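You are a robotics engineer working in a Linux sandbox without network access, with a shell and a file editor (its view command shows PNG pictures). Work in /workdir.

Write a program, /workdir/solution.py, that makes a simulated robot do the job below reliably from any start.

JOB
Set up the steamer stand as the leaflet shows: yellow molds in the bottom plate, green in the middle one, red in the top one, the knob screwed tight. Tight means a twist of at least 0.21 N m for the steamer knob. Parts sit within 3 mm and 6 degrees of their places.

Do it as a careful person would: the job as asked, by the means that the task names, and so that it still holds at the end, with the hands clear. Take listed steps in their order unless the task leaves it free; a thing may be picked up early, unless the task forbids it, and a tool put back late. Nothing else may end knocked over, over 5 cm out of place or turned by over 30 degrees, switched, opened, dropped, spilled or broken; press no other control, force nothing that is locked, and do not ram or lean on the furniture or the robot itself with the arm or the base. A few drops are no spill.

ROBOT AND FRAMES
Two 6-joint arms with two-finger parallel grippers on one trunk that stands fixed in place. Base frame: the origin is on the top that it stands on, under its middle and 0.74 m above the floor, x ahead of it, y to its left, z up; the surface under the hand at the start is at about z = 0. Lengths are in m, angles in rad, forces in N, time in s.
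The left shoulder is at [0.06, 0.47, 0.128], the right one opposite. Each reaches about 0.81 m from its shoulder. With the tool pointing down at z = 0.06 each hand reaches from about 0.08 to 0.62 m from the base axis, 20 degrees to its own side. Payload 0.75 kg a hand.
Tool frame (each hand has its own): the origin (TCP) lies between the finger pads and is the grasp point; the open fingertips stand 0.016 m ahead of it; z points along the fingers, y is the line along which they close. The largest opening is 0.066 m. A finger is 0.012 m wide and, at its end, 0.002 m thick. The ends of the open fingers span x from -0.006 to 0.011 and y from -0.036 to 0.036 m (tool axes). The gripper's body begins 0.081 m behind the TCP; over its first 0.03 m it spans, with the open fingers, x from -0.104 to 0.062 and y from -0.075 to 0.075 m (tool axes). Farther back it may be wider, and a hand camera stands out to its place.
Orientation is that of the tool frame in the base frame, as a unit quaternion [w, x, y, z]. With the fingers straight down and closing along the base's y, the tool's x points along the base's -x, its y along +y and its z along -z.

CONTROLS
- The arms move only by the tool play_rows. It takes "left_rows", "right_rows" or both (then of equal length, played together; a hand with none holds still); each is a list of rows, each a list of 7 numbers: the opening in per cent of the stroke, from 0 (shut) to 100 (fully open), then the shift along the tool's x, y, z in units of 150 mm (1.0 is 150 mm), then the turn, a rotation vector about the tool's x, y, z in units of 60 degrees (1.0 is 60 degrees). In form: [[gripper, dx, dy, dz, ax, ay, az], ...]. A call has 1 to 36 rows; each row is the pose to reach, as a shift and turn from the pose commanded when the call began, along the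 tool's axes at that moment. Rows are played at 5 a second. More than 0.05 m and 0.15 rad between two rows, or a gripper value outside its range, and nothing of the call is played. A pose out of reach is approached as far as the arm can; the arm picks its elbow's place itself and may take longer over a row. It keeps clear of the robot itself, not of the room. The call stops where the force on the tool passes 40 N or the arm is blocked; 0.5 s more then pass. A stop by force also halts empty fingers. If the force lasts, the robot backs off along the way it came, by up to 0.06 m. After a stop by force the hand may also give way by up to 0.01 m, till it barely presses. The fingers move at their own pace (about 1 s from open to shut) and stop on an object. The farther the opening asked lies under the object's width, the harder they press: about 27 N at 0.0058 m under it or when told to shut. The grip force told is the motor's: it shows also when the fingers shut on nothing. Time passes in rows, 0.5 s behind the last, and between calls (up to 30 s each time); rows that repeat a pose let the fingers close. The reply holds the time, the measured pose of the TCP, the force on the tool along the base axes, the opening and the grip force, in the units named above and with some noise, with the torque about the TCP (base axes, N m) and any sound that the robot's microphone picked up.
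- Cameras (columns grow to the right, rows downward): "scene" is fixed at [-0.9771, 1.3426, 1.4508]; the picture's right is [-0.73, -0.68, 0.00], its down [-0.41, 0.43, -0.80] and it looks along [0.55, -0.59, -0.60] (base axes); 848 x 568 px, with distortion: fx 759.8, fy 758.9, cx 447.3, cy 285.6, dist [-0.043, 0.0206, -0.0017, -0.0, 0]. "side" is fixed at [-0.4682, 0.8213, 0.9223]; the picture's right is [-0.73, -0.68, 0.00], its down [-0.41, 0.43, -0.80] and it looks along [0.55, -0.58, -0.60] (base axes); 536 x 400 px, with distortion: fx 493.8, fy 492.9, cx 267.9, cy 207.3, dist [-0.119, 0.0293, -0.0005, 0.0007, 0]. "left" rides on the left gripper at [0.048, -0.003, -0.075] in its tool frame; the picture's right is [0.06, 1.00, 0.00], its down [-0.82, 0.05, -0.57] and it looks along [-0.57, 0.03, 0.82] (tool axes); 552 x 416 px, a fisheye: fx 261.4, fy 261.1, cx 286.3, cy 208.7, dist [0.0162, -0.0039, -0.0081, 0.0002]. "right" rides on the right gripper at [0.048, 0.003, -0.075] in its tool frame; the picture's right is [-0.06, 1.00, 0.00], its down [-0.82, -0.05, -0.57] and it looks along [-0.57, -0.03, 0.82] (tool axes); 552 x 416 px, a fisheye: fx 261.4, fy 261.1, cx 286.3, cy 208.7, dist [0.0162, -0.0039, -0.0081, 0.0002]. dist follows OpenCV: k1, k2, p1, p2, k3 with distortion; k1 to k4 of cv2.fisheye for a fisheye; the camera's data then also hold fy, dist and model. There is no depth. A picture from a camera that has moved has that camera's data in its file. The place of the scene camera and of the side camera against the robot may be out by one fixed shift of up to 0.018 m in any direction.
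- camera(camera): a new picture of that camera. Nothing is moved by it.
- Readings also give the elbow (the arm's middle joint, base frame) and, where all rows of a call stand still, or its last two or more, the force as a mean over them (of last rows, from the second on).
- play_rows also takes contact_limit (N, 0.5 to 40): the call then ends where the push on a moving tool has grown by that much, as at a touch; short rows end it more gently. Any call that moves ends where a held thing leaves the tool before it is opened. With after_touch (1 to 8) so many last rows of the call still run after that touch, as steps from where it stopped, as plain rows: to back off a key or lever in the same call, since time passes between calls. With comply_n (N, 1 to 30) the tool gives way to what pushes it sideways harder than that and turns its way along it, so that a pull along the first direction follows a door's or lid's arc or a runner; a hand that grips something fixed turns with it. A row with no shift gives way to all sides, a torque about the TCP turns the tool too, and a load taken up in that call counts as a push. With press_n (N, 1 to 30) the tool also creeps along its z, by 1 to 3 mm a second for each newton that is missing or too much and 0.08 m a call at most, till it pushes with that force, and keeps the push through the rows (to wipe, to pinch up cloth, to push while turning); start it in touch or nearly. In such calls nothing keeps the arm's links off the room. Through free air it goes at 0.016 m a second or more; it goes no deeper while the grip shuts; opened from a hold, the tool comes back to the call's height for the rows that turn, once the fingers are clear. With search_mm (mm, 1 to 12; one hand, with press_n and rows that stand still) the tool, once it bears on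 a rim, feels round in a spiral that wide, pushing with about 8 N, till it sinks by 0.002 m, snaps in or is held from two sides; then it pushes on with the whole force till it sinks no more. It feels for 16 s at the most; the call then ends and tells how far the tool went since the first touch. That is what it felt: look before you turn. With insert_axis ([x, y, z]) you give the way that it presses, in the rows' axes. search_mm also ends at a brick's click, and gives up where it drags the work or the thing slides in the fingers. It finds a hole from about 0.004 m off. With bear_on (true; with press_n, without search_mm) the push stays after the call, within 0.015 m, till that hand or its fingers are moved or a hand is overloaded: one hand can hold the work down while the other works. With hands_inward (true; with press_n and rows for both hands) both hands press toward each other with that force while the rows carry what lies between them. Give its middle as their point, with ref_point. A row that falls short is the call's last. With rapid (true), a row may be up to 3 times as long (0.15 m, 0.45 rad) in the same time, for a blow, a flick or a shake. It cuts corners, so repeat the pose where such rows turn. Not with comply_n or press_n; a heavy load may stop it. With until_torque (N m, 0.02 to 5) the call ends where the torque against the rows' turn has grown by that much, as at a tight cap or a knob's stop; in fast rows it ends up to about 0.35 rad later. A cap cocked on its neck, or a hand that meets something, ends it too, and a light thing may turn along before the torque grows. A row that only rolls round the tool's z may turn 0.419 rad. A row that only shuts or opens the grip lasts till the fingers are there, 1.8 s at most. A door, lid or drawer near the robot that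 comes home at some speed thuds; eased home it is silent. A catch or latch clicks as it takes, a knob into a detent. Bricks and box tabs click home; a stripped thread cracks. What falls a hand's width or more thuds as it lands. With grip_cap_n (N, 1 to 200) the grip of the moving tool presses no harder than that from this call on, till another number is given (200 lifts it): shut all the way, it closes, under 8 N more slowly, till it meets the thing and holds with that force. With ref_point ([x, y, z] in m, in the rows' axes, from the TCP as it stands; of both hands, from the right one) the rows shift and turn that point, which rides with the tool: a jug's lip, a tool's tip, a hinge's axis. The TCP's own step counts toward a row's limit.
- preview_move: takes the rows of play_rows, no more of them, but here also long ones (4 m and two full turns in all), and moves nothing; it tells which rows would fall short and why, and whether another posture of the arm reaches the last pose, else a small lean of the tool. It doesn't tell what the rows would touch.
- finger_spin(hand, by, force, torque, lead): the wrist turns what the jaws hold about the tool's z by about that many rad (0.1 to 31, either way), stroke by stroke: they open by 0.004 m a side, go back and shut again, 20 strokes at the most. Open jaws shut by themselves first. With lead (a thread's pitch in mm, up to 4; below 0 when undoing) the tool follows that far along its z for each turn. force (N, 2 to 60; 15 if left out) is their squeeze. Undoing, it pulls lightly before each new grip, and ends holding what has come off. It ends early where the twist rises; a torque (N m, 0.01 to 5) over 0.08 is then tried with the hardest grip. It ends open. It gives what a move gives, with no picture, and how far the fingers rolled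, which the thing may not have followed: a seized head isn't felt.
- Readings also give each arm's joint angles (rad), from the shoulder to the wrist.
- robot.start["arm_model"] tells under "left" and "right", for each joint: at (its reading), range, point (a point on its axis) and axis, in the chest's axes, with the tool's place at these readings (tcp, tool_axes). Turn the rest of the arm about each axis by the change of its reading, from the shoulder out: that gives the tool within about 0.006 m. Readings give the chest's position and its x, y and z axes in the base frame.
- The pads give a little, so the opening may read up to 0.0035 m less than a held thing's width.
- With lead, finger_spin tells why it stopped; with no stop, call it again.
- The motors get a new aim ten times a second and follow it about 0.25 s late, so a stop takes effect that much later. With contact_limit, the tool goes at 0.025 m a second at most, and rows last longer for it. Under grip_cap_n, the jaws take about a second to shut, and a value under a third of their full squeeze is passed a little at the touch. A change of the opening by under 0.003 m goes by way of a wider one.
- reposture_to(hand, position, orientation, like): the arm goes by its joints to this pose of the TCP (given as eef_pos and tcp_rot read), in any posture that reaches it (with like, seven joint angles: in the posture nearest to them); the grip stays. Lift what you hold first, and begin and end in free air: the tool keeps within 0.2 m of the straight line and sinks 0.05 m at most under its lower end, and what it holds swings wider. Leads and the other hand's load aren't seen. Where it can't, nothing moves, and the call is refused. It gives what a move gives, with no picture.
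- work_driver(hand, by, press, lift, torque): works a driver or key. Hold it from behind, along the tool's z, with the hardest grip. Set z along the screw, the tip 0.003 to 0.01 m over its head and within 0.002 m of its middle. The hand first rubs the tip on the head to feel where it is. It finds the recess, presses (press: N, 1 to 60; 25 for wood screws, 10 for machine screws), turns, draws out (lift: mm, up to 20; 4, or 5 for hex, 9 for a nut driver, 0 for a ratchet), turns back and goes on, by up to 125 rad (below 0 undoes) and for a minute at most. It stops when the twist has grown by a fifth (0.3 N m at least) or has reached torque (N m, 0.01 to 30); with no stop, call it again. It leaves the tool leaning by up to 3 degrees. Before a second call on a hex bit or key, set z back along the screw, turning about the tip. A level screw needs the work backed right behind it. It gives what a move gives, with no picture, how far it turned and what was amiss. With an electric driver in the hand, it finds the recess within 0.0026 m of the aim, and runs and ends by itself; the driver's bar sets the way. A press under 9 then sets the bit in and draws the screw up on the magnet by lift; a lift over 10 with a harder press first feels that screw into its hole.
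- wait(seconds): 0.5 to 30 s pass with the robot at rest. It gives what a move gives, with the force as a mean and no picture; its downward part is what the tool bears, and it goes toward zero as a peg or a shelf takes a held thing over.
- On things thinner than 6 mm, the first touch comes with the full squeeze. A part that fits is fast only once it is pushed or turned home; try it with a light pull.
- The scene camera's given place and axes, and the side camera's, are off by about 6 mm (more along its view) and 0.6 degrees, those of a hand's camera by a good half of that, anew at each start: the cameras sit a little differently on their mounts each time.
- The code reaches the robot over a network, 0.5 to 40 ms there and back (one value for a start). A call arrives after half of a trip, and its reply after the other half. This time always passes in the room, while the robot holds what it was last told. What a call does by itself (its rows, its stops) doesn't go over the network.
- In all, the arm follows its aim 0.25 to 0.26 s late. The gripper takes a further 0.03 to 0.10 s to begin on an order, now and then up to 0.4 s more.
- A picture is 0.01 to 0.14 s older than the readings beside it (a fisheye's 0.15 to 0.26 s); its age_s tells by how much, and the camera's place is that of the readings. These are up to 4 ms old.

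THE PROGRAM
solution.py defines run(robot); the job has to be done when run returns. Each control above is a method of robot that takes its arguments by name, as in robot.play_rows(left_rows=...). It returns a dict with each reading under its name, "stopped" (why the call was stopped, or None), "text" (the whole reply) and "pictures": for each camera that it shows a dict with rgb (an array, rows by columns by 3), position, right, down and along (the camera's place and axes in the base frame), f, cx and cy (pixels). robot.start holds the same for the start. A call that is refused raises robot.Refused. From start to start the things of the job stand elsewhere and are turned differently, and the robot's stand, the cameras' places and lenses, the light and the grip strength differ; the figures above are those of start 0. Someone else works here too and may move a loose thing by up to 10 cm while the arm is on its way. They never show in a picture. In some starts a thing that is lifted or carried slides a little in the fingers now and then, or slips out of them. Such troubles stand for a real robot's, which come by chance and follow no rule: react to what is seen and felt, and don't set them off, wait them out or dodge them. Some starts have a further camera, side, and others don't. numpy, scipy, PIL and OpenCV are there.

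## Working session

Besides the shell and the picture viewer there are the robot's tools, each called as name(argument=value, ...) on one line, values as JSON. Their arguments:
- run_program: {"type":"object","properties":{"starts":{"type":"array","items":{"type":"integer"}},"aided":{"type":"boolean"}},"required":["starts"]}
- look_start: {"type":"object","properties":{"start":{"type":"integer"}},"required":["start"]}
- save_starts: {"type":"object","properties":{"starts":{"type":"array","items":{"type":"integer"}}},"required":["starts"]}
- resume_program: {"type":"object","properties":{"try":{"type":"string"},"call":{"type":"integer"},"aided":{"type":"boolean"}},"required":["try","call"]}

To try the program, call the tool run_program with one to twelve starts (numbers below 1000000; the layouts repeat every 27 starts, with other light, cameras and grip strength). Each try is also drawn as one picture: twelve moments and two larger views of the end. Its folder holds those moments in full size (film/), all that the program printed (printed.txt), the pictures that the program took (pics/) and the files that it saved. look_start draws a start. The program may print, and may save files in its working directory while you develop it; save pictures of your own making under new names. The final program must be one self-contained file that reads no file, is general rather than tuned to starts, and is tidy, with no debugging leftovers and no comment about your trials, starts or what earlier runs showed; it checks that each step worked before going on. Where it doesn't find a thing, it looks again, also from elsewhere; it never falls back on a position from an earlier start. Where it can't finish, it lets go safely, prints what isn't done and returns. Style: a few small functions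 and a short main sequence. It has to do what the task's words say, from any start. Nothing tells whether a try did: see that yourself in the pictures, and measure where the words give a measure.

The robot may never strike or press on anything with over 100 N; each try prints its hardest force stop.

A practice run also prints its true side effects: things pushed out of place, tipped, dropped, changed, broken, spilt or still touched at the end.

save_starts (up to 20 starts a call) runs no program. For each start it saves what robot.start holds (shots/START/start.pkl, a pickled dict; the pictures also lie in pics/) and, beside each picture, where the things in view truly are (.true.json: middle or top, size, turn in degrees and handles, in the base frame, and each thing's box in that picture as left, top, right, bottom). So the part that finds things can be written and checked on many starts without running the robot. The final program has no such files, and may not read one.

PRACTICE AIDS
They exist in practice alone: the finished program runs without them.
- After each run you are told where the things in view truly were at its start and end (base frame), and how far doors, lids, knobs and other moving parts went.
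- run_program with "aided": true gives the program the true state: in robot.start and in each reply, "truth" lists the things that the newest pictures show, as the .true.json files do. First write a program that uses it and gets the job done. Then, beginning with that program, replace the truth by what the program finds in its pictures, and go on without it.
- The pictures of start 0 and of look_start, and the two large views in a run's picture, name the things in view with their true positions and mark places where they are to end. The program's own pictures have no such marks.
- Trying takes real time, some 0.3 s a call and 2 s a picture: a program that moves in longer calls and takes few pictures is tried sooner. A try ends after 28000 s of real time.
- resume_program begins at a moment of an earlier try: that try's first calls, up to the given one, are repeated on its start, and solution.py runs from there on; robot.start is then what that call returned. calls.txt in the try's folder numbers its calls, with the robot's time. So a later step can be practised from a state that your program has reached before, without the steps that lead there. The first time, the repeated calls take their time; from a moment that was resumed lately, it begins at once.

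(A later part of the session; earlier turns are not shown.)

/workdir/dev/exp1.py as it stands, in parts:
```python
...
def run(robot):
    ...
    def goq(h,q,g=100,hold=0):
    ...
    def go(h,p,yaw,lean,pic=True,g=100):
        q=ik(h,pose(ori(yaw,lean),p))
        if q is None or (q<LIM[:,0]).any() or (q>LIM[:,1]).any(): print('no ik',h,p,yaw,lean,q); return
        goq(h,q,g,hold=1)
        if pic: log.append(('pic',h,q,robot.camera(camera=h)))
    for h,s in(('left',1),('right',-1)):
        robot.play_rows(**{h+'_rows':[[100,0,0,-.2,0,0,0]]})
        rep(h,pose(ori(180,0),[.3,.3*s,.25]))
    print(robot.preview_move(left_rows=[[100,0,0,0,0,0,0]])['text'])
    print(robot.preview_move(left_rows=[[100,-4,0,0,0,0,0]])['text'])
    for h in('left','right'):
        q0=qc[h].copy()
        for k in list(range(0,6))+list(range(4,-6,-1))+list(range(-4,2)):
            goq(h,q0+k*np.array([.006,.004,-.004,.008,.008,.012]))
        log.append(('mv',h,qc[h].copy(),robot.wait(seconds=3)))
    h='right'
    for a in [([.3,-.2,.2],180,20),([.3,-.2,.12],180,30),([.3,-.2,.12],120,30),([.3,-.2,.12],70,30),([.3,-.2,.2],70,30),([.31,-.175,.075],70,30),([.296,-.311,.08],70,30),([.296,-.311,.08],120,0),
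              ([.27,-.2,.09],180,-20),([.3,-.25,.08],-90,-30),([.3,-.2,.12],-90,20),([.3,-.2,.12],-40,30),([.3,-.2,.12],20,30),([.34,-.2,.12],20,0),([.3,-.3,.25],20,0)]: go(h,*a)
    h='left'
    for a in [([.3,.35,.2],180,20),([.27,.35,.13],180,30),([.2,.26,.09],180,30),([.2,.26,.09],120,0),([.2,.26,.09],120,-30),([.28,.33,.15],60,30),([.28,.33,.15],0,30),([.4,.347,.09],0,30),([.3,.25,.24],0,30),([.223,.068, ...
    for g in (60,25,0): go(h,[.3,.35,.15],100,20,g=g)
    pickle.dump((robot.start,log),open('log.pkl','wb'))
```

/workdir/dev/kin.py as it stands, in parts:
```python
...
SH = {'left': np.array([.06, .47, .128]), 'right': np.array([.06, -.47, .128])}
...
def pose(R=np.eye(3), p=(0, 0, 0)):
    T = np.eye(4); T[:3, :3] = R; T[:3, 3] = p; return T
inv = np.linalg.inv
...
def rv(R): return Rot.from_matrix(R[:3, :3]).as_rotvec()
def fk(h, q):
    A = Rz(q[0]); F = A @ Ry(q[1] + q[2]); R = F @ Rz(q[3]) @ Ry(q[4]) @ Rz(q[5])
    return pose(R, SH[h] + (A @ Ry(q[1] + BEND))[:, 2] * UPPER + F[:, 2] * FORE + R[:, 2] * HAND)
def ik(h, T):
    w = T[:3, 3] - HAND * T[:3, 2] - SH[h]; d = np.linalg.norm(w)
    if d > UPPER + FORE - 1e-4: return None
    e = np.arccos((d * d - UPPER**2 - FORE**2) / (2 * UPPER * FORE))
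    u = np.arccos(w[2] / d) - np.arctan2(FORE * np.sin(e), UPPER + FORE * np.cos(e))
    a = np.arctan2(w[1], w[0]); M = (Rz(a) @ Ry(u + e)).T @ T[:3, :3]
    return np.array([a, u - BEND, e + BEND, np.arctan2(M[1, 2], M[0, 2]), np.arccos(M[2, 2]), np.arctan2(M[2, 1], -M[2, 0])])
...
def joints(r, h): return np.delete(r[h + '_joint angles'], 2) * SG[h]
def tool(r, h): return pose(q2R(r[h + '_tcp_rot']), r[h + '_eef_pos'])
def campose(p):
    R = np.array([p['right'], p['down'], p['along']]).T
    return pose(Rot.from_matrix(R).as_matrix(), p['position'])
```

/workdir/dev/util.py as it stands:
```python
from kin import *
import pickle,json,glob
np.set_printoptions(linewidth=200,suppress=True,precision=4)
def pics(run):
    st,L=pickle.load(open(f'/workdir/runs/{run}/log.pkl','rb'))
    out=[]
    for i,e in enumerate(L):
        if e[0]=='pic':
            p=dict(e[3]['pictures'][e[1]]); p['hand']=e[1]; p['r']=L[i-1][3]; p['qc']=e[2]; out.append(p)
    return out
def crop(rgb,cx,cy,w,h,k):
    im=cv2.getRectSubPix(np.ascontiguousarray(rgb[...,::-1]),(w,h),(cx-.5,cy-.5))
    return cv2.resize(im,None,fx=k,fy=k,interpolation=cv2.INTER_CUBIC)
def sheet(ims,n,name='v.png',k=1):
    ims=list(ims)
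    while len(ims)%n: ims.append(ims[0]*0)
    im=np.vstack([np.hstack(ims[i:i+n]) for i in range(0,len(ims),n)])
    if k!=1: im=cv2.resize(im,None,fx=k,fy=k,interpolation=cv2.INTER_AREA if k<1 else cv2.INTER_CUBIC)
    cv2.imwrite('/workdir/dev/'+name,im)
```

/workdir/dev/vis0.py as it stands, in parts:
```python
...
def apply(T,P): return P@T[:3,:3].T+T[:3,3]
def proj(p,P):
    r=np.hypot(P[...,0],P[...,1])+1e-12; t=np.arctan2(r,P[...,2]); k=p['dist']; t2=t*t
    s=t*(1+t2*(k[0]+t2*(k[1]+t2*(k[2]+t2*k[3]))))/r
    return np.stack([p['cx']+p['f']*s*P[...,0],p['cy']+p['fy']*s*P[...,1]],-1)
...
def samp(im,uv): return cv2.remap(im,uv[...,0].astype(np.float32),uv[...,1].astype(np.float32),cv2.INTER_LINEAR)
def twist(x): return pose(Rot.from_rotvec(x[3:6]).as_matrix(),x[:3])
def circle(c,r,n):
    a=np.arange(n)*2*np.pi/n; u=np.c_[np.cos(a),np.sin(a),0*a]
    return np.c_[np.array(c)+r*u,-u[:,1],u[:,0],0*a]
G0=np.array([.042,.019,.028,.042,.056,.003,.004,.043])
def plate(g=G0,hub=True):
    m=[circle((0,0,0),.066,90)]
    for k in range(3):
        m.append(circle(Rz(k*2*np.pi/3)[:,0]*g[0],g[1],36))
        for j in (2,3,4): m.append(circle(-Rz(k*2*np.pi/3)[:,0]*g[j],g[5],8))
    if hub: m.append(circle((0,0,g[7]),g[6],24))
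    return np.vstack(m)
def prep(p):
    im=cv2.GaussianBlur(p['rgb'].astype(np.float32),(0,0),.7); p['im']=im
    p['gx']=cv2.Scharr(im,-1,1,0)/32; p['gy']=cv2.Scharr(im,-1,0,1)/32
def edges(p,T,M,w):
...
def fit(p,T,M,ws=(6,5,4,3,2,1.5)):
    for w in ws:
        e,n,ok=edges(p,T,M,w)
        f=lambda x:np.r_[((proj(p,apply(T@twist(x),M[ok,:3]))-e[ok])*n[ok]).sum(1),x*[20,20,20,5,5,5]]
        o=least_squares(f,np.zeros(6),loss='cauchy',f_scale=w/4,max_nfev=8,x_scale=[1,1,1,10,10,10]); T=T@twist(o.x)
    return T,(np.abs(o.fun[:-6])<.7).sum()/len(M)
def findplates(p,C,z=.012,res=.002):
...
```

View /workdir/dev/v.png

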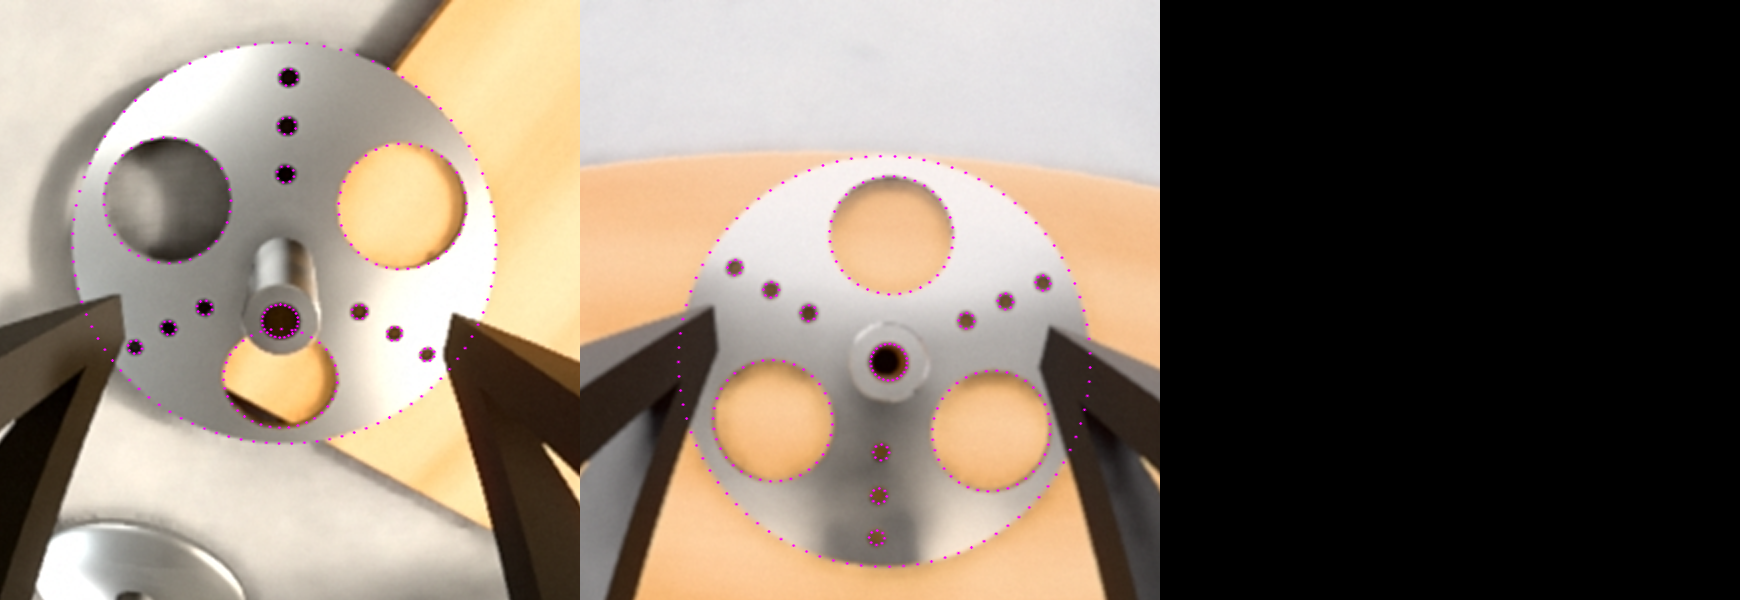

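```bash
cd /workdir; python3 - <<'E'
s=open('dev/exp1.py').read()
head=s[:s.index("    print(robot.preview_move(left_rows=[[100,0")]
open('dev/exphead.py','w').write(head)
open('dev/exp2.py','w').write(head+'''
    h='left'
    go(h,[.40,.3,.15],170,-35,pic=False)
    go(h,[.469,.319,.085],170,-35)
    q0=qc[h].copy()
    for j,st in((0,.0015),(1,.003),(2,.003)):
        for k in list(range(1,10))+list(range(8,-4,-1)):
            q=q0.copy(); q[j]+=k*st; goq(h,q); log.append(('pic',h,q,robot.camera(camera=h)))
    go(h,[.34,.3,.2],170,0,pic=False)
    go(h,[.345,.3,.10],180,30,pic=False)
    for g in (100,80,60,40,20,8,0): go(h,[.345,.3,.10],180,30,g=g)
    go(h,[.3,.3,.25],180,0,pic=False)
    go('right',[.25,-.1,.15],180,0,pic=False)
    go(h,[.25,.12,.3],100,-50)
    go(h,[.25,.06,.25],100,-55)
    go('right',[.25,-.1,.15],-90,0,pic=False)
    go(h,[.25,.06,.25],100,-55)
    go('right',[.25,-.1,.15],-90,0,pic=False,g=0)
    go(h,[.25,.06,.25],100,-55)
    pickle.dump((robot.start,log),open('log.pkl','wb'))
''')
E
cat dev/kin.py dev/exp2.py > solution.py
```

```text
(no output)
```

run_program(starts=[12], aided=true)

```text
start 12: the program ran to its end; ended at 111 s after 161 calls; force stops 0; side effects: none; picture: runs/005_start12/film.png
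truly, at the start (base frame, m): steamer foot middle [0.407, -0.057, 0.091], turned -32.0 degrees; steamer plate middle [0.245, 0.402, 0.033], turned 15.0 degrees; batter mold middle [0.253, -0.23, 0.024], turned -84.0 degrees; batter mold middle [0.337, -0.356, 0.024], turned -84.0 degrees; batter mold middle [0.399, -0.281, 0.024], turned -84.0 degrees; steamer plate middle [0.193, 0.198, 0.031], turned -21.0 degrees; batter mold middle [0.26, -0.296, 0.024], turned -84.0 degrees; batter mold middle [0.322, -0.222, 0.024], turned -84.0 degrees; batter mold middle [0.425, -0.343, 0.024], turned -92.0 degrees; steamer plate middle [0.469, 0.319, 0.033], turned -89.0 degrees; batter mold middle [0.267, -0.363, 0.024], turned -84.0 degrees; batter mold middle [0.33, -0.289, 0.024], turned -84.0 degrees; batter mold middle [0.392, -0.215, 0.024], turned -84.0 degrees; steamer knob middle [0.344, -0.426, 0.028], turned -84.0 degrees; steamer mold board middle [0.333, -0.322, 0.005], turned -84.0 degrees; steamer stand leaflet middle [0.609, -0.044, 0.133], turned -89.0 degrees
truly, at the end (base frame, m): steamer foot middle [0.407, -0.057, 0.091], turned -32.0 degrees; steamer plate middle [0.245, 0.402, 0.033], turned 15.0 degrees; batter mold middle [0.253, -0.23, 0.024], turned -84.0 degrees; batter mold middle [0.337, -0.356, 0.024], turned -84.0 degrees; batter mold middle [0.399, -0.281, 0.024], turned -84.0 degrees; steamer plate middle [0.193, 0.198, 0.031], turned -21.0 degrees; batter mold middle [0.26, -0.296, 0.024], turned -84.0 degrees; batter mold middle [0.322, -0.222, 0.024], turned -84.0 degrees; batter mold middle [0.425, -0.343, 0.024], turned -92.0 degrees; steamer plate middle [0.469, 0.319, 0.033], turned -89.0 degrees; batter mold middle [0.267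, -0.363, 0.024], turned -84.0 degrees; batter mold middle [0.33, -0.289, 0.024], turned -84.0 degrees; batter mold middle [0.392, -0.215, 0.024], turned -84.0 degrees; steamer knob middle [0.344, -0.426, 0.028], turned -84.0 degrees; steamer mold board middle [0.333, -0.322, 0.005], turned -84.0 degrees; steamer plate board middle [0.34, 0.302, 0.005], turned -90.0 degrees
```

```bash
cd /workdir/dev; cat > geo2.py <<'E'
from vis0 import *
import vis0
g=np.array([.04,.0191,.028,.042,.056,.0025,.0041,.042]); G0[:]=g
P=pics('005_start12'); M=plate(g)
for p in P: prep(p)
p=P[0]; C=campose(p); W=findplates(p,C)[0][1]
mount=inv(fk('left',joints(p['r'],'left')))@C
for i,p in enumerate(P[:64]):
    C=campose(p); T,q=fit(p,inv(C)@W,M)
    if i==0: W=C@T; q0=p['qc']; r0=joints(p['r'],'left')
    Tt=W@inv(T)@inv(mount); Tr=tool(p['r'],'left'); j=max(i-1,0)//21
    print(i,f'{q:.2f}','cmd %.1f'%((p['qc']-q0)[j]*1000),'read',((joints(p['r'],'left')-q0)*1000).round(0),'true',((ik('left',Tt)-q0)*1000).round(1)[[0,1,2]],'dp',((Tt-Tr)[:3,3]*1000).round(1), ((C@inv(mount)-Tr)[:3,3]*1000).round(1))
sheet([(255*(p['rgb'][::-1,::-1,::-1]/255.)**.6).astype(np.uint8) for p in P[-4:]],2,k=1.5)
E
python3 geo2.py
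```

```text
0 0.76 cmd 0.0 read [-5.  7. 16. -3.  6. -2.] true [-5.3  6.6 16.5] dp [-0.1 -0.1 -0.3] [-0.1 -0.1 -0.3]
1 0.67 cmd 1.5 read [-5.  7. 16. -3.  6. -2.] true [-3.2  8.9 11.2] dp [ 0.4 -0.2 -0.2] [-0.   0.  -0.2]
2 0.61 cmd 3.0 read [ -0.   7.  16. -10.   4.  12.] true [ 3.  11.3  6.2] dp [ 0.8 -0.5 -0.4] [ 0.2 -0.1 -0.2]
3 0.76 cmd 4.5 read [  5.   7.  14. -17.   4.  19.] true [ 3.9  6.7 16.2] dp [ 0.  -0.3 -0.2] [ 0.  -0.3 -0.1]
4 0.72 cmd 6.0 read [  5.   7.  14. -17.   4.  19.] true [ 5.2  7.5 13.9] dp [ 0.2 -0.2 -0.3] [ 0.1 -0.2 -0.2]
5 0.52 cmd 7.5 read [ 5.  7. 14. -0. -4.  2.] true [ 2.6  3.2 24. ] dp [-0.7  0.  -0.2] [-0.2 -0.1 -0.3]
6 0.73 cmd 9.0 read [ 5.  7. 14. -0. -4.  2.] true [ 4.4  7.5 14. ] dp [-0.  -0.1 -0.2] [-0.2 -0.1 -0.3]
7 0.73 cmd 10.5 read [ 9.  7. 14. -3. -4.  2.] true [ 7.4  7.9 13.6] dp [-0.1 -0.3 -0.3] [-0.3 -0.3 -0.3]
8 0.76 cmd 12.0 read [10.  7. 12. -5. -4.  5.] true [ 8.8  7.4 14.5] dp [ 0.  -0.2 -0.4] [-0.2 -0.3 -0.1]
9 0.65 cmd 13.5 read [10.  7. 12. -5. -4.  5.] true [10.3  9.6  9.8] dp [ 0.3 -0.2 -0.4] [-0.2 -0.3 -0. ]
10 0.75 cmd 12.0 read [10.  7. 12. -5. -4.  5.] true [ 8.9  7.7 13.9] dp [ 0.  -0.3 -0.3] [-0.2 -0.4 -0.1]
11 0.64 cmd 10.5 read [10.  7. 12. -2. -4.  5.] true [11.7 10.3  8.2] dp [ 0.5 -0.2 -0.5] [ 0.  -0.  -0.1]
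12 0.69 cmd 9.0 read [10.  7. 12. -2. -4.  5.] true [10.8  9.  11.2] dp [ 0.2 -0.2 -0.4] [ 0.   0.1 -0. ]
13 0.62 cmd 7.5 read [10.  7. 12. -2. -4.  2.] true [12.  11.4  6.2] dp [ 0.6 -0.2 -0.5] [ 0.2 -0.1 -0. ]
14 0.64 cmd 6.0 read [10.  9. 12.  4. -3. -5.] true [12.1 10.7  7.6] dp [ 0.2 -0.2 -0.6] [-0.5 -0.1 -0.2]
15 0.62 cmd 4.5 read [ 9.  9. 12.  5. -3. -7.] true [12.5 11.6  5.8] dp [ 0.4 -0.  -0.6] [-0.5 -0.2 -0.1]
16 0.76 cmd 3.0 read [ 9.  9. 12. -3. -3.  0.] true [ 8.2  8.2 13.1] dp [-0.  -0.1 -0.2] [-0.1 -0.   0.1]
17 0.69 cmd 1.5 read [ 9.  9. 12. -3. -3.  0.] true [ 8.8  9.6 10. ] dp [ 0.1 -0.3 -0.3] [-0.1 -0.1  0.1]
18 0.65 cmd 0.0 read [ 9.  9. 12. -3. -3.  0.] true [ 8.9 10.8  7. ] dp [ 0.2 -0.2 -0.3] [-0.2 -0.   0.1]
19 0.68 cmd -1.5 read [ 5.  9. 11.  2. -3. -5.] true [ 5.6 10.1  8.6] dp [ 0.3 -0.  -0.2] [-0.3 -0.1  0.2]
20 0.59 cmd -3.0 read [ 3.  9. 11. -7. -1.  2.] true [ 7.2 13.4  2. ] dp [ 1.1 -0.  -0.6] [ 0.1  0.  -0.1]
21 0.60 cmd -4.5 read [ 2.  9. 11. -5. -1.  2.] true [ 6.2 14.1  0.5] dp [ 1.2 -0.1 -0.6] [-0.   0.1 -0.1]
22 0.62 cmd 3.0 read [ 2.  9. 11. -5.  8.  2.] true [ 5.1 12.   4.4] dp [ 1.1 -0.6 -0.1] [-0.4  0.2 -0.2]
23 0.74 cmd 6.0 read [ 2. 12. 11. -0.  8. -3.] true [ 1.6 12.2 11.1] dp [-0.2 -0.2 -0.2] [-0.4 -0.1 -0.1]
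24 0.67 cmd 9.0 read [  2.  14.  11.   7.   1. -10.] true [ 3.  15.2  7.3] dp [-0.  -0.  -0.2] [-0.1  0.2 -0.1]
25 0.74 cmd 12.0 read [  2.  18.  11.  11.  -4. -10.] true [ 2.  16.4 11.3] dp [-0.  -0.1 -0. ] [ 0.1 -0.  -0. ]
26 0.66 cmd 15.0 read [ 2. 21. 11. -7.  1.  7.] true [ 4.3 23.1  5. ] dp [ 0.5 -0.3  0.1] [-0.3 -0.1  0. ]
27 0.62 cmd 18.0 read [ 2. 23. 11. -3. -1.  7.] true [ 4.6 26.   4.1] dp [ 0.6 -0.3 -0.3] [ 0.   0.  -0.2]
28 0.70 cmd 21.0 read [ 2. 28. 11.  2.  2.  2.] true [ 2.  27.4  8.9] dp [ 0.3 -0.6  0.6] [-0.1  0.  -0.2]
29 0.62 cmd 24.0 read [ 2. 30. 11.  5.  2.  0.] true [ 4.  33.1  4.6] dp [ 0.5 -0.2 -0.3] [-0.  -0.  -0.1]
30 0.77 cmd 27.0 read [ 2. 33. 11. -5.  9.  2.] true [ 1.7 33.  10. ] dp [ 0.7 -0.5  0.5] [-0.2 -0.2 -0.2]
31 0.71 cmd 24.0 read [ 2. 33.  9. -0. -4.  2.] true [ 1.5 34.7  7.7] dp [-0.  -0.3 -0.4] [ 0.1  0.1 -0.2]
32 0.70 cmd 21.0 read [ 2. 33. 11. -2. -3.  2.] true [ 1.9 34.4  8.8] dp [ 0.3 -0.4 -0.2] [ 0.   0.  -0.2]
33 0.63 cmd 18.0 read [ 2. 33. 11. -7.  2.  5.] true [ 3.8 37.2  2.2] dp [ 0.6 -0.6 -0.4] [-0.  -0.2 -0.2]
34 0.69 cmd 15.0 read [ 2. 33. 11.  2.  1. -3.] true [ 2.2 35.2  6.5] dp [ 0.2 -0.6 -0.3] [ 0.1  0.  -0.1]
35 0.76 cmd 12.0 read [ 2. 33. 11. -0.  1. -3.] true [ 1.4 33.4 10.1] dp [ 0.1 -0.4 -0.1] [ 0.1  0.1 -0. ]
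36 0.77 cmd 9.0 read [ 2. 33.  9. -7.  8.  4.] true [ 1.  33.4  9.4] dp [ 0.1 -0.5 -0.1] [ 0.2 -0.1 -0.3]
37 0.74 cmd 6.0 read [ 2. 30.  9. -3.  1.  4.] true [ 1.2 29.3 10. ] dp [ 0.  -0.3 -0.2] [-0.1 -0.  -0.1]
38 0.66 cmd 3.0 read [ 2. 28.  9. -3.  1.  4.] true [ 2.3 30.3  5.9] dp [ 0.2 -0.4 -0.4] [-0.1 -0.1 -0.2]
39 0.76 cmd 0.0 read [ 2. 26.  9. -5.  2.  4.] true [ 0.7 26.3  9.9] dp [ 0.1 -0.2 -0.1] [0.1 0.2 0.2]
40 0.66 cmd -3.0 read [  2.  23.   9. -10.   4.   5.] true [ 3.4 24.8  5.1] dp [ 0.6 -0.3 -0.5] [ 0.2  0.  -0.1]
41 0.64 cmd -6.0 read [ 2. 16.  9. -8. -1. 11.] true [ 2.9 18.7  3.5] dp [ 0.5 -0.5 -0.4] [-0.1 -0.2 -0.1]
42 0.75 cmd -9.0 read [  2.  14.  11. -12.  -1.  16.] true [ 0.9 14.2 10.6] dp [ 0.2 -0.4 -0.2] [ 0.   0.1 -0.4]
43 0.67 cmd 3.0 read [ 2. 14. 11.  5. -4.  2.] true [ 1.9 15.7  7.5] dp [ 0.6 -0.2 -0.4] [ 0.4 -0.1 -0.2]
44 0.63 cmd 6.0 read [ 2. 14. 16. -8. -8. 11.] true [ 3.6 17.   9.6] dp [1.6 0.9 0.1] [-0.2 -0.  -0.2]
45 0.65 cmd 9.0 read [  2.  14.  16. -12.  -8.  16.] true [ 3.1 16.2 11.4] dp [ 0.6 -0.2 -0.3] [-0.   0.2 -0.2]
46 0.73 cmd 12.0 read [ 2. 14. 16.  4.  1. -5.] true [ 0.9 14.3 15.7] dp [ 0.1 -0.5 -0.2] [-0.1 -0.1 -0.1]
47 0.59 cmd 15.0 read [  2.  14.  18.   7.  -1. -10.] true [ 5.7 16.9 11. ] dp [ 0.6 -0.3 -0.4] [-0.1 -0.2  0. ]
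48 0.71 cmd 18.0 read [  2.  14.  23.  11.  -3. -14.] true [ 1.1 15.  20.8] dp [-0.  -0.2 -0.2] [-0.1  0.1 -0.1]
49 0.71 cmd 21.0 read [ 2. 14. 26.  5. -3. -5.] true [ 1.2 14.5 23.7] dp [ 0.3 -0.5 -0.2] [-0.3 -0.1 -0.5]
50 0.74 cmd 24.0 read [ 2. 14. 31.  9. -4. -5.] true [ 0.9 14.  30.4] dp [ 0.2 -0.4 -0.2] [ 0.3  0.1 -0.4]
51 0.78 cmd 27.0 read [ 2. 14. 31.  5.  2. -3.] true [ 0.1 13.8 31.1] dp [ 0.1 -1.1  0. ] [-0.2  0.1 -0.3]
52 0.75 cmd 24.0 read [ 2. 14. 31.  5.  4. -3.] true [ 0.9 13.5 31.8] dp [-0.1 -0.2 -0.3] [-0.  -0.2 -0.1]
53 0.62 cmd 21.0 read [ 2. 14. 31. -0.  1. -3.] true [ 3.8 14.9 28.6] dp [ 0.2 -0.3 -0.4] [-0.1  0.1 -0.2]
54 0.65 cmd 18.0 read [ 2. 12. 31. -5.  8.  0.] true [ 3.  14.5 29. ] dp [ 0.6 -0.6 -0.1] [-0.2  0.1 -0.2]
55 0.70 cmd 15.0 read [  2.  12.  31. -10.   6.   9.] true [ 1.3 14.8 27.5] dp [ 0.2 -0.6 -0.4] [-0.1 -0.1 -0.3]
56 0.71 cmd 12.0 read [ 2. 12. 30.  9. -3. -8.] true [ 1.1 14.8 26.8] dp [ 0.1 -0.6 -0.3] [ 0.1 -0.2 -0.2]
57 0.66 cmd 9.0 read [-0. 12. 30.  5.  4. -8.] true [-0.4 10.4 36.9] dp [-0.4 -0.5 -0.1] [-0.1 -0.   0. ]
58 0.70 cmd 6.0 read [-0. 12. 25. -5.  4.  2.] true [ 0.8 14.6 20.8] dp [-0.   0.2 -0.6] [-0.2 -0.4 -0.1]
59 0.69 cmd 3.0 read [ -0.  12.  25. -14.   1.  11.] true [ 1.8 14.8 19.4] dp [ 0.5 -0.4 -0.5] [ 0.1 -0.  -0.4]
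60 0.69 cmd 0.0 read [-0. 12. 19.  4.  4. -2.] true [ 1.1 13.9 17. ] dp [ 0.  -0.2 -0.8] [ 0.2 -0.1 -0.3]
61 0.67 cmd -3.0 read [-0. 12. 18.  5.  1. -5.] true [ 2.1 14.6 13.6] dp [ 0.2 -0.4 -0.4] [ 0.1 -0.  -0.2]
62 0.66 cmd -6.0 read [-0. 12. 14.  4.  1. -5.] true [ 1.8 14.5 10.3] dp [ 0.1 -0.1 -0.4] [-0.2  0.  -0. ]
63 0.67 cmd -9.0 read [-0. 12. 11. -2.  6. -2.] true [ 1.6 14.5  5.8] dp [ 0.5 -0.2 -0.3] [ 0.1  0.  -0.3]
```

View /workdir/dev/v.png

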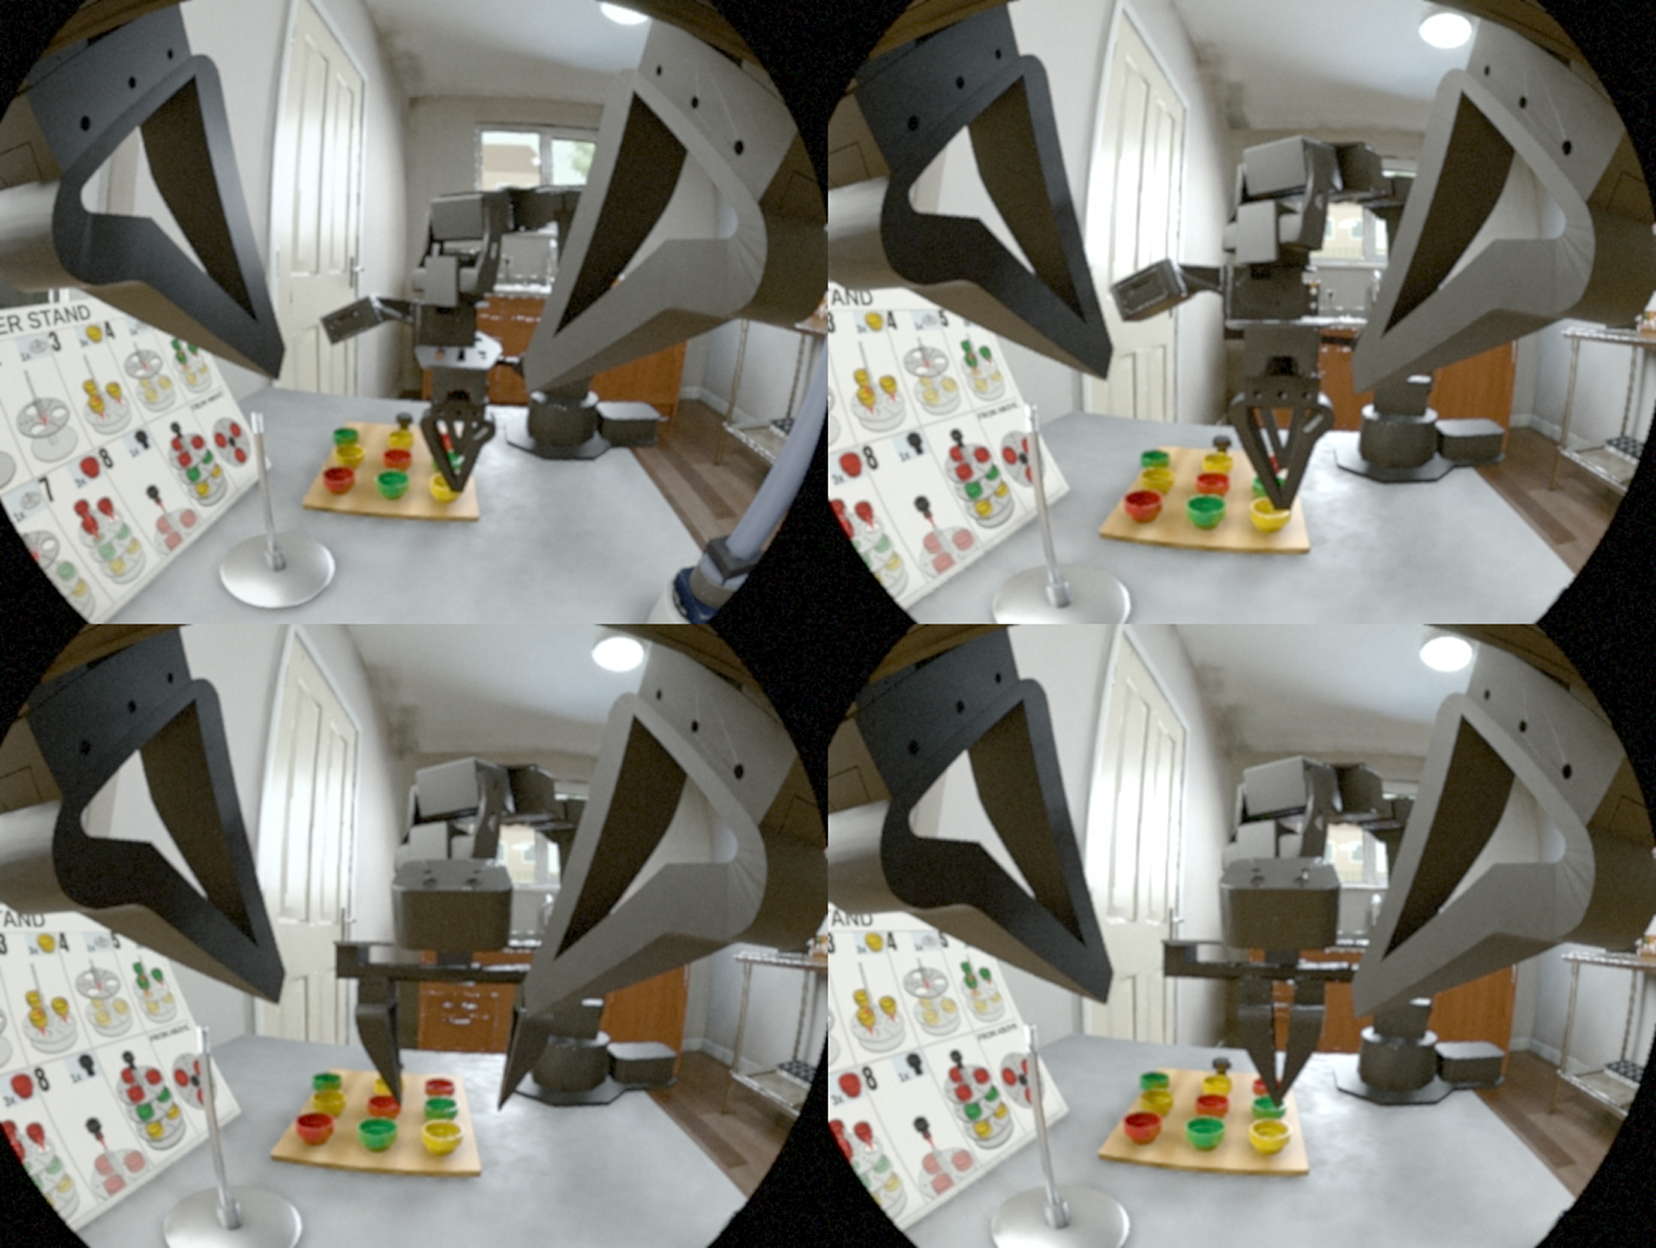

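```bash
cd /workdir/dev; python3 -c "
from vis0 import *
P=pics('005_start12')[64:71]
print([p['r']['left_opening'] for p in P],[p['r']['left_grip_force'] for p in P])
ims=[]
for p in (P[0],P[2],P[4]):
    im=cv2.resize((255*(p['rgb'][130:270,130:450,::-1]/255.)**.6).astype(np.uint8),None,fx=4,fy=4,interpolation=cv2.INTER_CUBIC)
    T=inv(campose(p))@tool(p['r'],'left'); o=p['r']['left_opening']/2
    for x,z in((0,0),(.006,.016),(-.006,.016),(0,.016)):
      for s in(-1,1):
        u=(proj(p,apply(T,np.array([x,s*o,z])))-130+.5)*4; cv2.circle(im,tuple(u.astype(int)),3,(255,0,255),-1)
    for x in range(140,450,20): cv2.putText(im,str(x),((x-130)*4,12),0,.4,(255,0,0))
    for x in range(140,270,20): cv2.putText(im,str(x),(0,(x-130)*4),0,.4,(255,0,0))
    ims.append(im)
sheet(ims[:3:2],1)
"
```

```text
[0.066, 0.053, 0.0401, 0.0259, 0.013, 0.006, 0.0] [0.0, 0.0, 0.0, 0.1, 0.0, 0.0, 25.8]
```

View /workdir/dev/v.png

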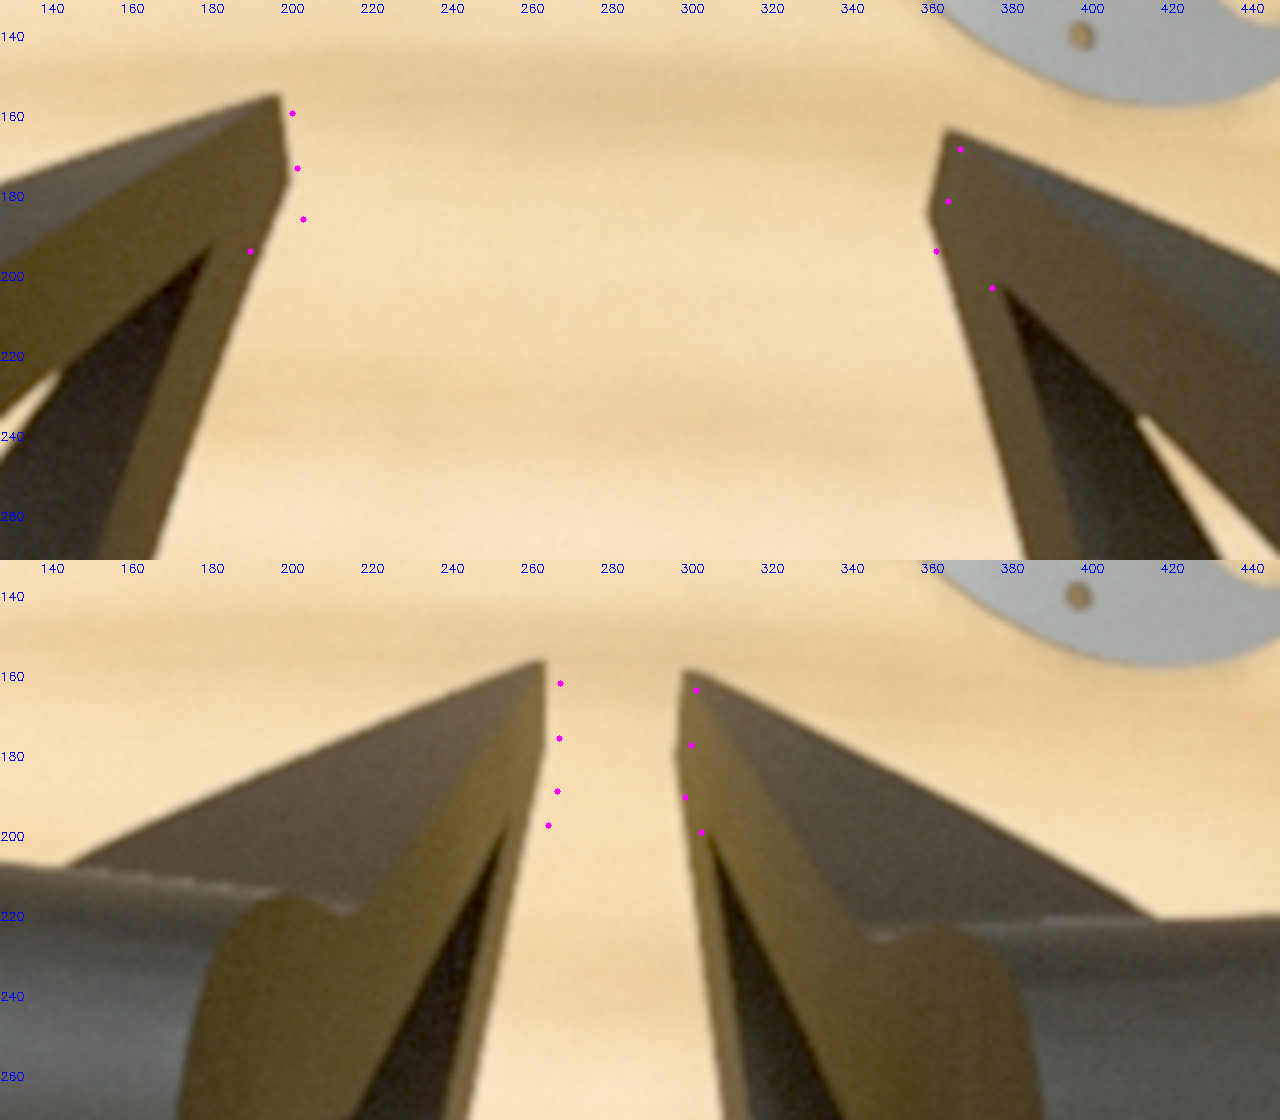

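```bash
cd /workdir/dev; cat > geo3.py <<'E'
from vis0 import *
from scipy.sparse import lil_matrix
MOUNT={}
for h in SH:
    Ms=[]
    for s in range(40):
        st=pickle.load(open(f'../shots/{s}/start.pkl','rb')); Ms.append(inv(tool(st,h))@campose(st['pictures'][h]))
    Ms=np.array(Ms); MOUNT[h]=pose(Rot.from_matrix(Ms[:,:3,:3]).mean().as_matrix(),Ms[:,:3,3].mean(0)); print(h,MOUNT[h][:3,3],rv(MOUNT[h]),Ms[:,:3,3].std(0))
D=[];k=0
for s in range(40):
    st=pickle.load(open(f'../shots/{s}/start.pkl','rb'))
    for h in SH: D.append((k,st['pictures'][h],h,st[h+'_opening'])); k+=1
for run,sl in (('005_start12',slice(64,69)),('004_start0',slice(28,31)),('004_start27',slice(28,31)),('004_start54',slice(28,31))):
    for p in pics(run)[sl]: D.append((k,p,'left',p['r']['left_opening']))
    k+=1
for d in D: prep(d[1])
def seg(a,b,n):
    t=np.linspace(.12,.88,n)[:,None]; return np.c_[a+t*(b-a),np.tile((b-a)/np.linalg.norm(b-a),(n,1))]
def model(g,o):
    V=np.array([[g[0],g[1],-.025],[g[2],g[3],.016],[g[2],g[7],.016],[g[4],g[7],.016],[g[5],g[6],-.025]]); out=[]
    for s in(1,-1):
        W=(V+[0,o/2,0])*[1,s,1]; out+=[seg(W[0],W[1],25),seg(W[2],W[3],8),seg(W[3],W[4],25)]
    return np.vstack(out)
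g=np.array([.0195,.017,.007,.001,-.003,-.018,.002,0]); X=np.zeros((k,6))
p=D[80][1];p2=D[84][1];T=inv(MOUNT['left'])
def f(x):
    g=x[:8];r=[]
    for pp,o,pts in((p,.066,[(0,440,195),(0,370,165.5),(1,361,172),(1,359.3,182),(2,367,210),(2,382,268),(3,135,174),(3,190,156),(4,198.5,166),(5,166,268),(5,190,200)]),(p2,.013,[(0,400,212),(0,310,162),(1,297,170),(2,306,268),(2,298,200),(3,160,198),(3,250,160),(4,263.3,168),(5,244,268)])):
        u=proj(pp,apply(T,model(g,o)[:,:3])+x[8:]); I=np.cumsum([0,25,8,25,25,8,25])
        for j,a,b in pts:
            w=u[I[j]:I[j+1]]; i=min(np.hypot(*(w-[a,b]).T).argmin(),len(w)-2); t=w[i+1]-w[i]; t/=np.linalg.norm(t); d=[a-.5,b-.5]-w[i]; r.append(t[0]*d[1]-t[1]*d[0])
    return np.r_[r,x[8:]*300]
g=least_squares(f,np.r_[g,0,0,0]).x[:8];print(g)
grid=np.stack(np.meshgrid(*[np.arange(-5,5.1,1)*1e-3]*2,np.arange(-10,10.1,1.5)*1e-3),-1).reshape(-1,3)
for j,p,h,o in D:
    if o<.06: continue
    M=model(g,o);T=inv(MOUNT[h]); uv=proj(p,apply(T,M[:,:3])[None]+grid[:,None]); G=np.sqrt(cv2.GaussianBlur(np.linalg.norm(np.hypot(p['gx'],p['gy']),axis=2),(0,0),1.5))
    X[j,:3]=grid[samp(G,uv).sum(1).argmax()]
for w in (4,3,3,2,2,2):
    E=[edges(p,twist(X[j])@inv(MOUNT[h]),model(g,o),w) for j,p,h,o in D]
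    for it in range(2):
        H=np.zeros((8+6*k,)*2); b=np.zeros(8+6*k); rs=[]
        for (j,p,h,o),(e,n,ok) in zip(D,E):
            f=lambda x:((proj(p,apply(twist(X[j]+x[8:])@inv(MOUNT[h]),model(g+x[:8],o)[ok,:3]))-e[ok])*n[ok]).sum(1)
            r0=f(np.zeros(14)); J=np.array([(f(d)-r0)/1e-6 for d in np.eye(14)*1e-6]).T; ww=1/(1+(r0/(w/4))**2); I=np.r_[:8,8+6*j+np.arange(6)]
            H[np.ix_(I,I)]+=J.T@(J*ww[:,None]); b[I]+=J.T@(r0*ww); rs.append((np.abs(r0)<.5).sum()/len(ok))
        pr=np.tile([1/.003**2]*3+[1/.005**2]*3,k); I=np.arange(8,8+6*k); H[I,I]+=pr; b[8:]+=pr*X.ravel()
        d=-np.linalg.solve(H,b); g=g+d[:8]; X+=d[8:].reshape(k,6)
    print((g*1000).round(2),np.mean(rs),np.min(rs))
print((X*1000).mean(0),(X*1000).std(0),np.abs(X*1000).max(0)); print(X[-4:]*1000)
E
python3 geo3.py
```

```text
left [ 0.048  -0.0029 -0.0749] [-0.4898 -0.462   1.4593] [0.0004 0.0004 0.0002]
right [ 0.0479  0.0029 -0.0748] [-0.4687 -0.4984  1.5749] [0.0006 0.0004 0.0005]
[ 0.0159  0.0178  0.0061  0.0041 -0.0022 -0.0173  0.004   0.0001]
[ 16.84  19.31   8.43   2.29  -1.32 -16.17   4.14   0.05] 0.9690939104915625 0.646551724137931
[ 16.77  19.47   8.47   2.19  -1.32 -16.13   4.13   0.06] 0.9699192956713131 0.7155172413793104
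[ 16.77  19.47   8.47   2.19  -1.32 -16.13   4.13   0.06] 0.970652971386647 0.7327586206896551
[ 16.77  19.46   8.46   2.21  -1.32 -16.12   4.12   0.06] 0.9699192956713131 0.7327586206896551
[ 16.77  19.46   8.47   2.21  -1.32 -16.12   4.12   0.06] 0.9698275862068964 0.7327586206896551
[ 16.77  19.45   8.47   2.21  -1.32 -16.12   4.12   0.06] 0.9697358767424796 0.7327586206896551
[-0.4432  0.1322 -0.1898  0.041  -1.1915 -0.4236] [1.9657 1.9286 4.8775 1.9101 1.7013 3.2499] [ 4.7834  5.9336 11.041   5.4753  5.0239  8.9003]
[[-1.5957 -0.1194  2.4356  2.4431 -0.8636 -2.3436]
 [-1.4627 -2.928   2.3112 -0.7155 -3.4682  0.0793]
 [-1.0559  1.2836 -6.1118  2.8851 -1.2899  0.3764]
 [ 1.8603 -0.1056  0.6882 -0.3558 -3.3625  0.9393]]
```

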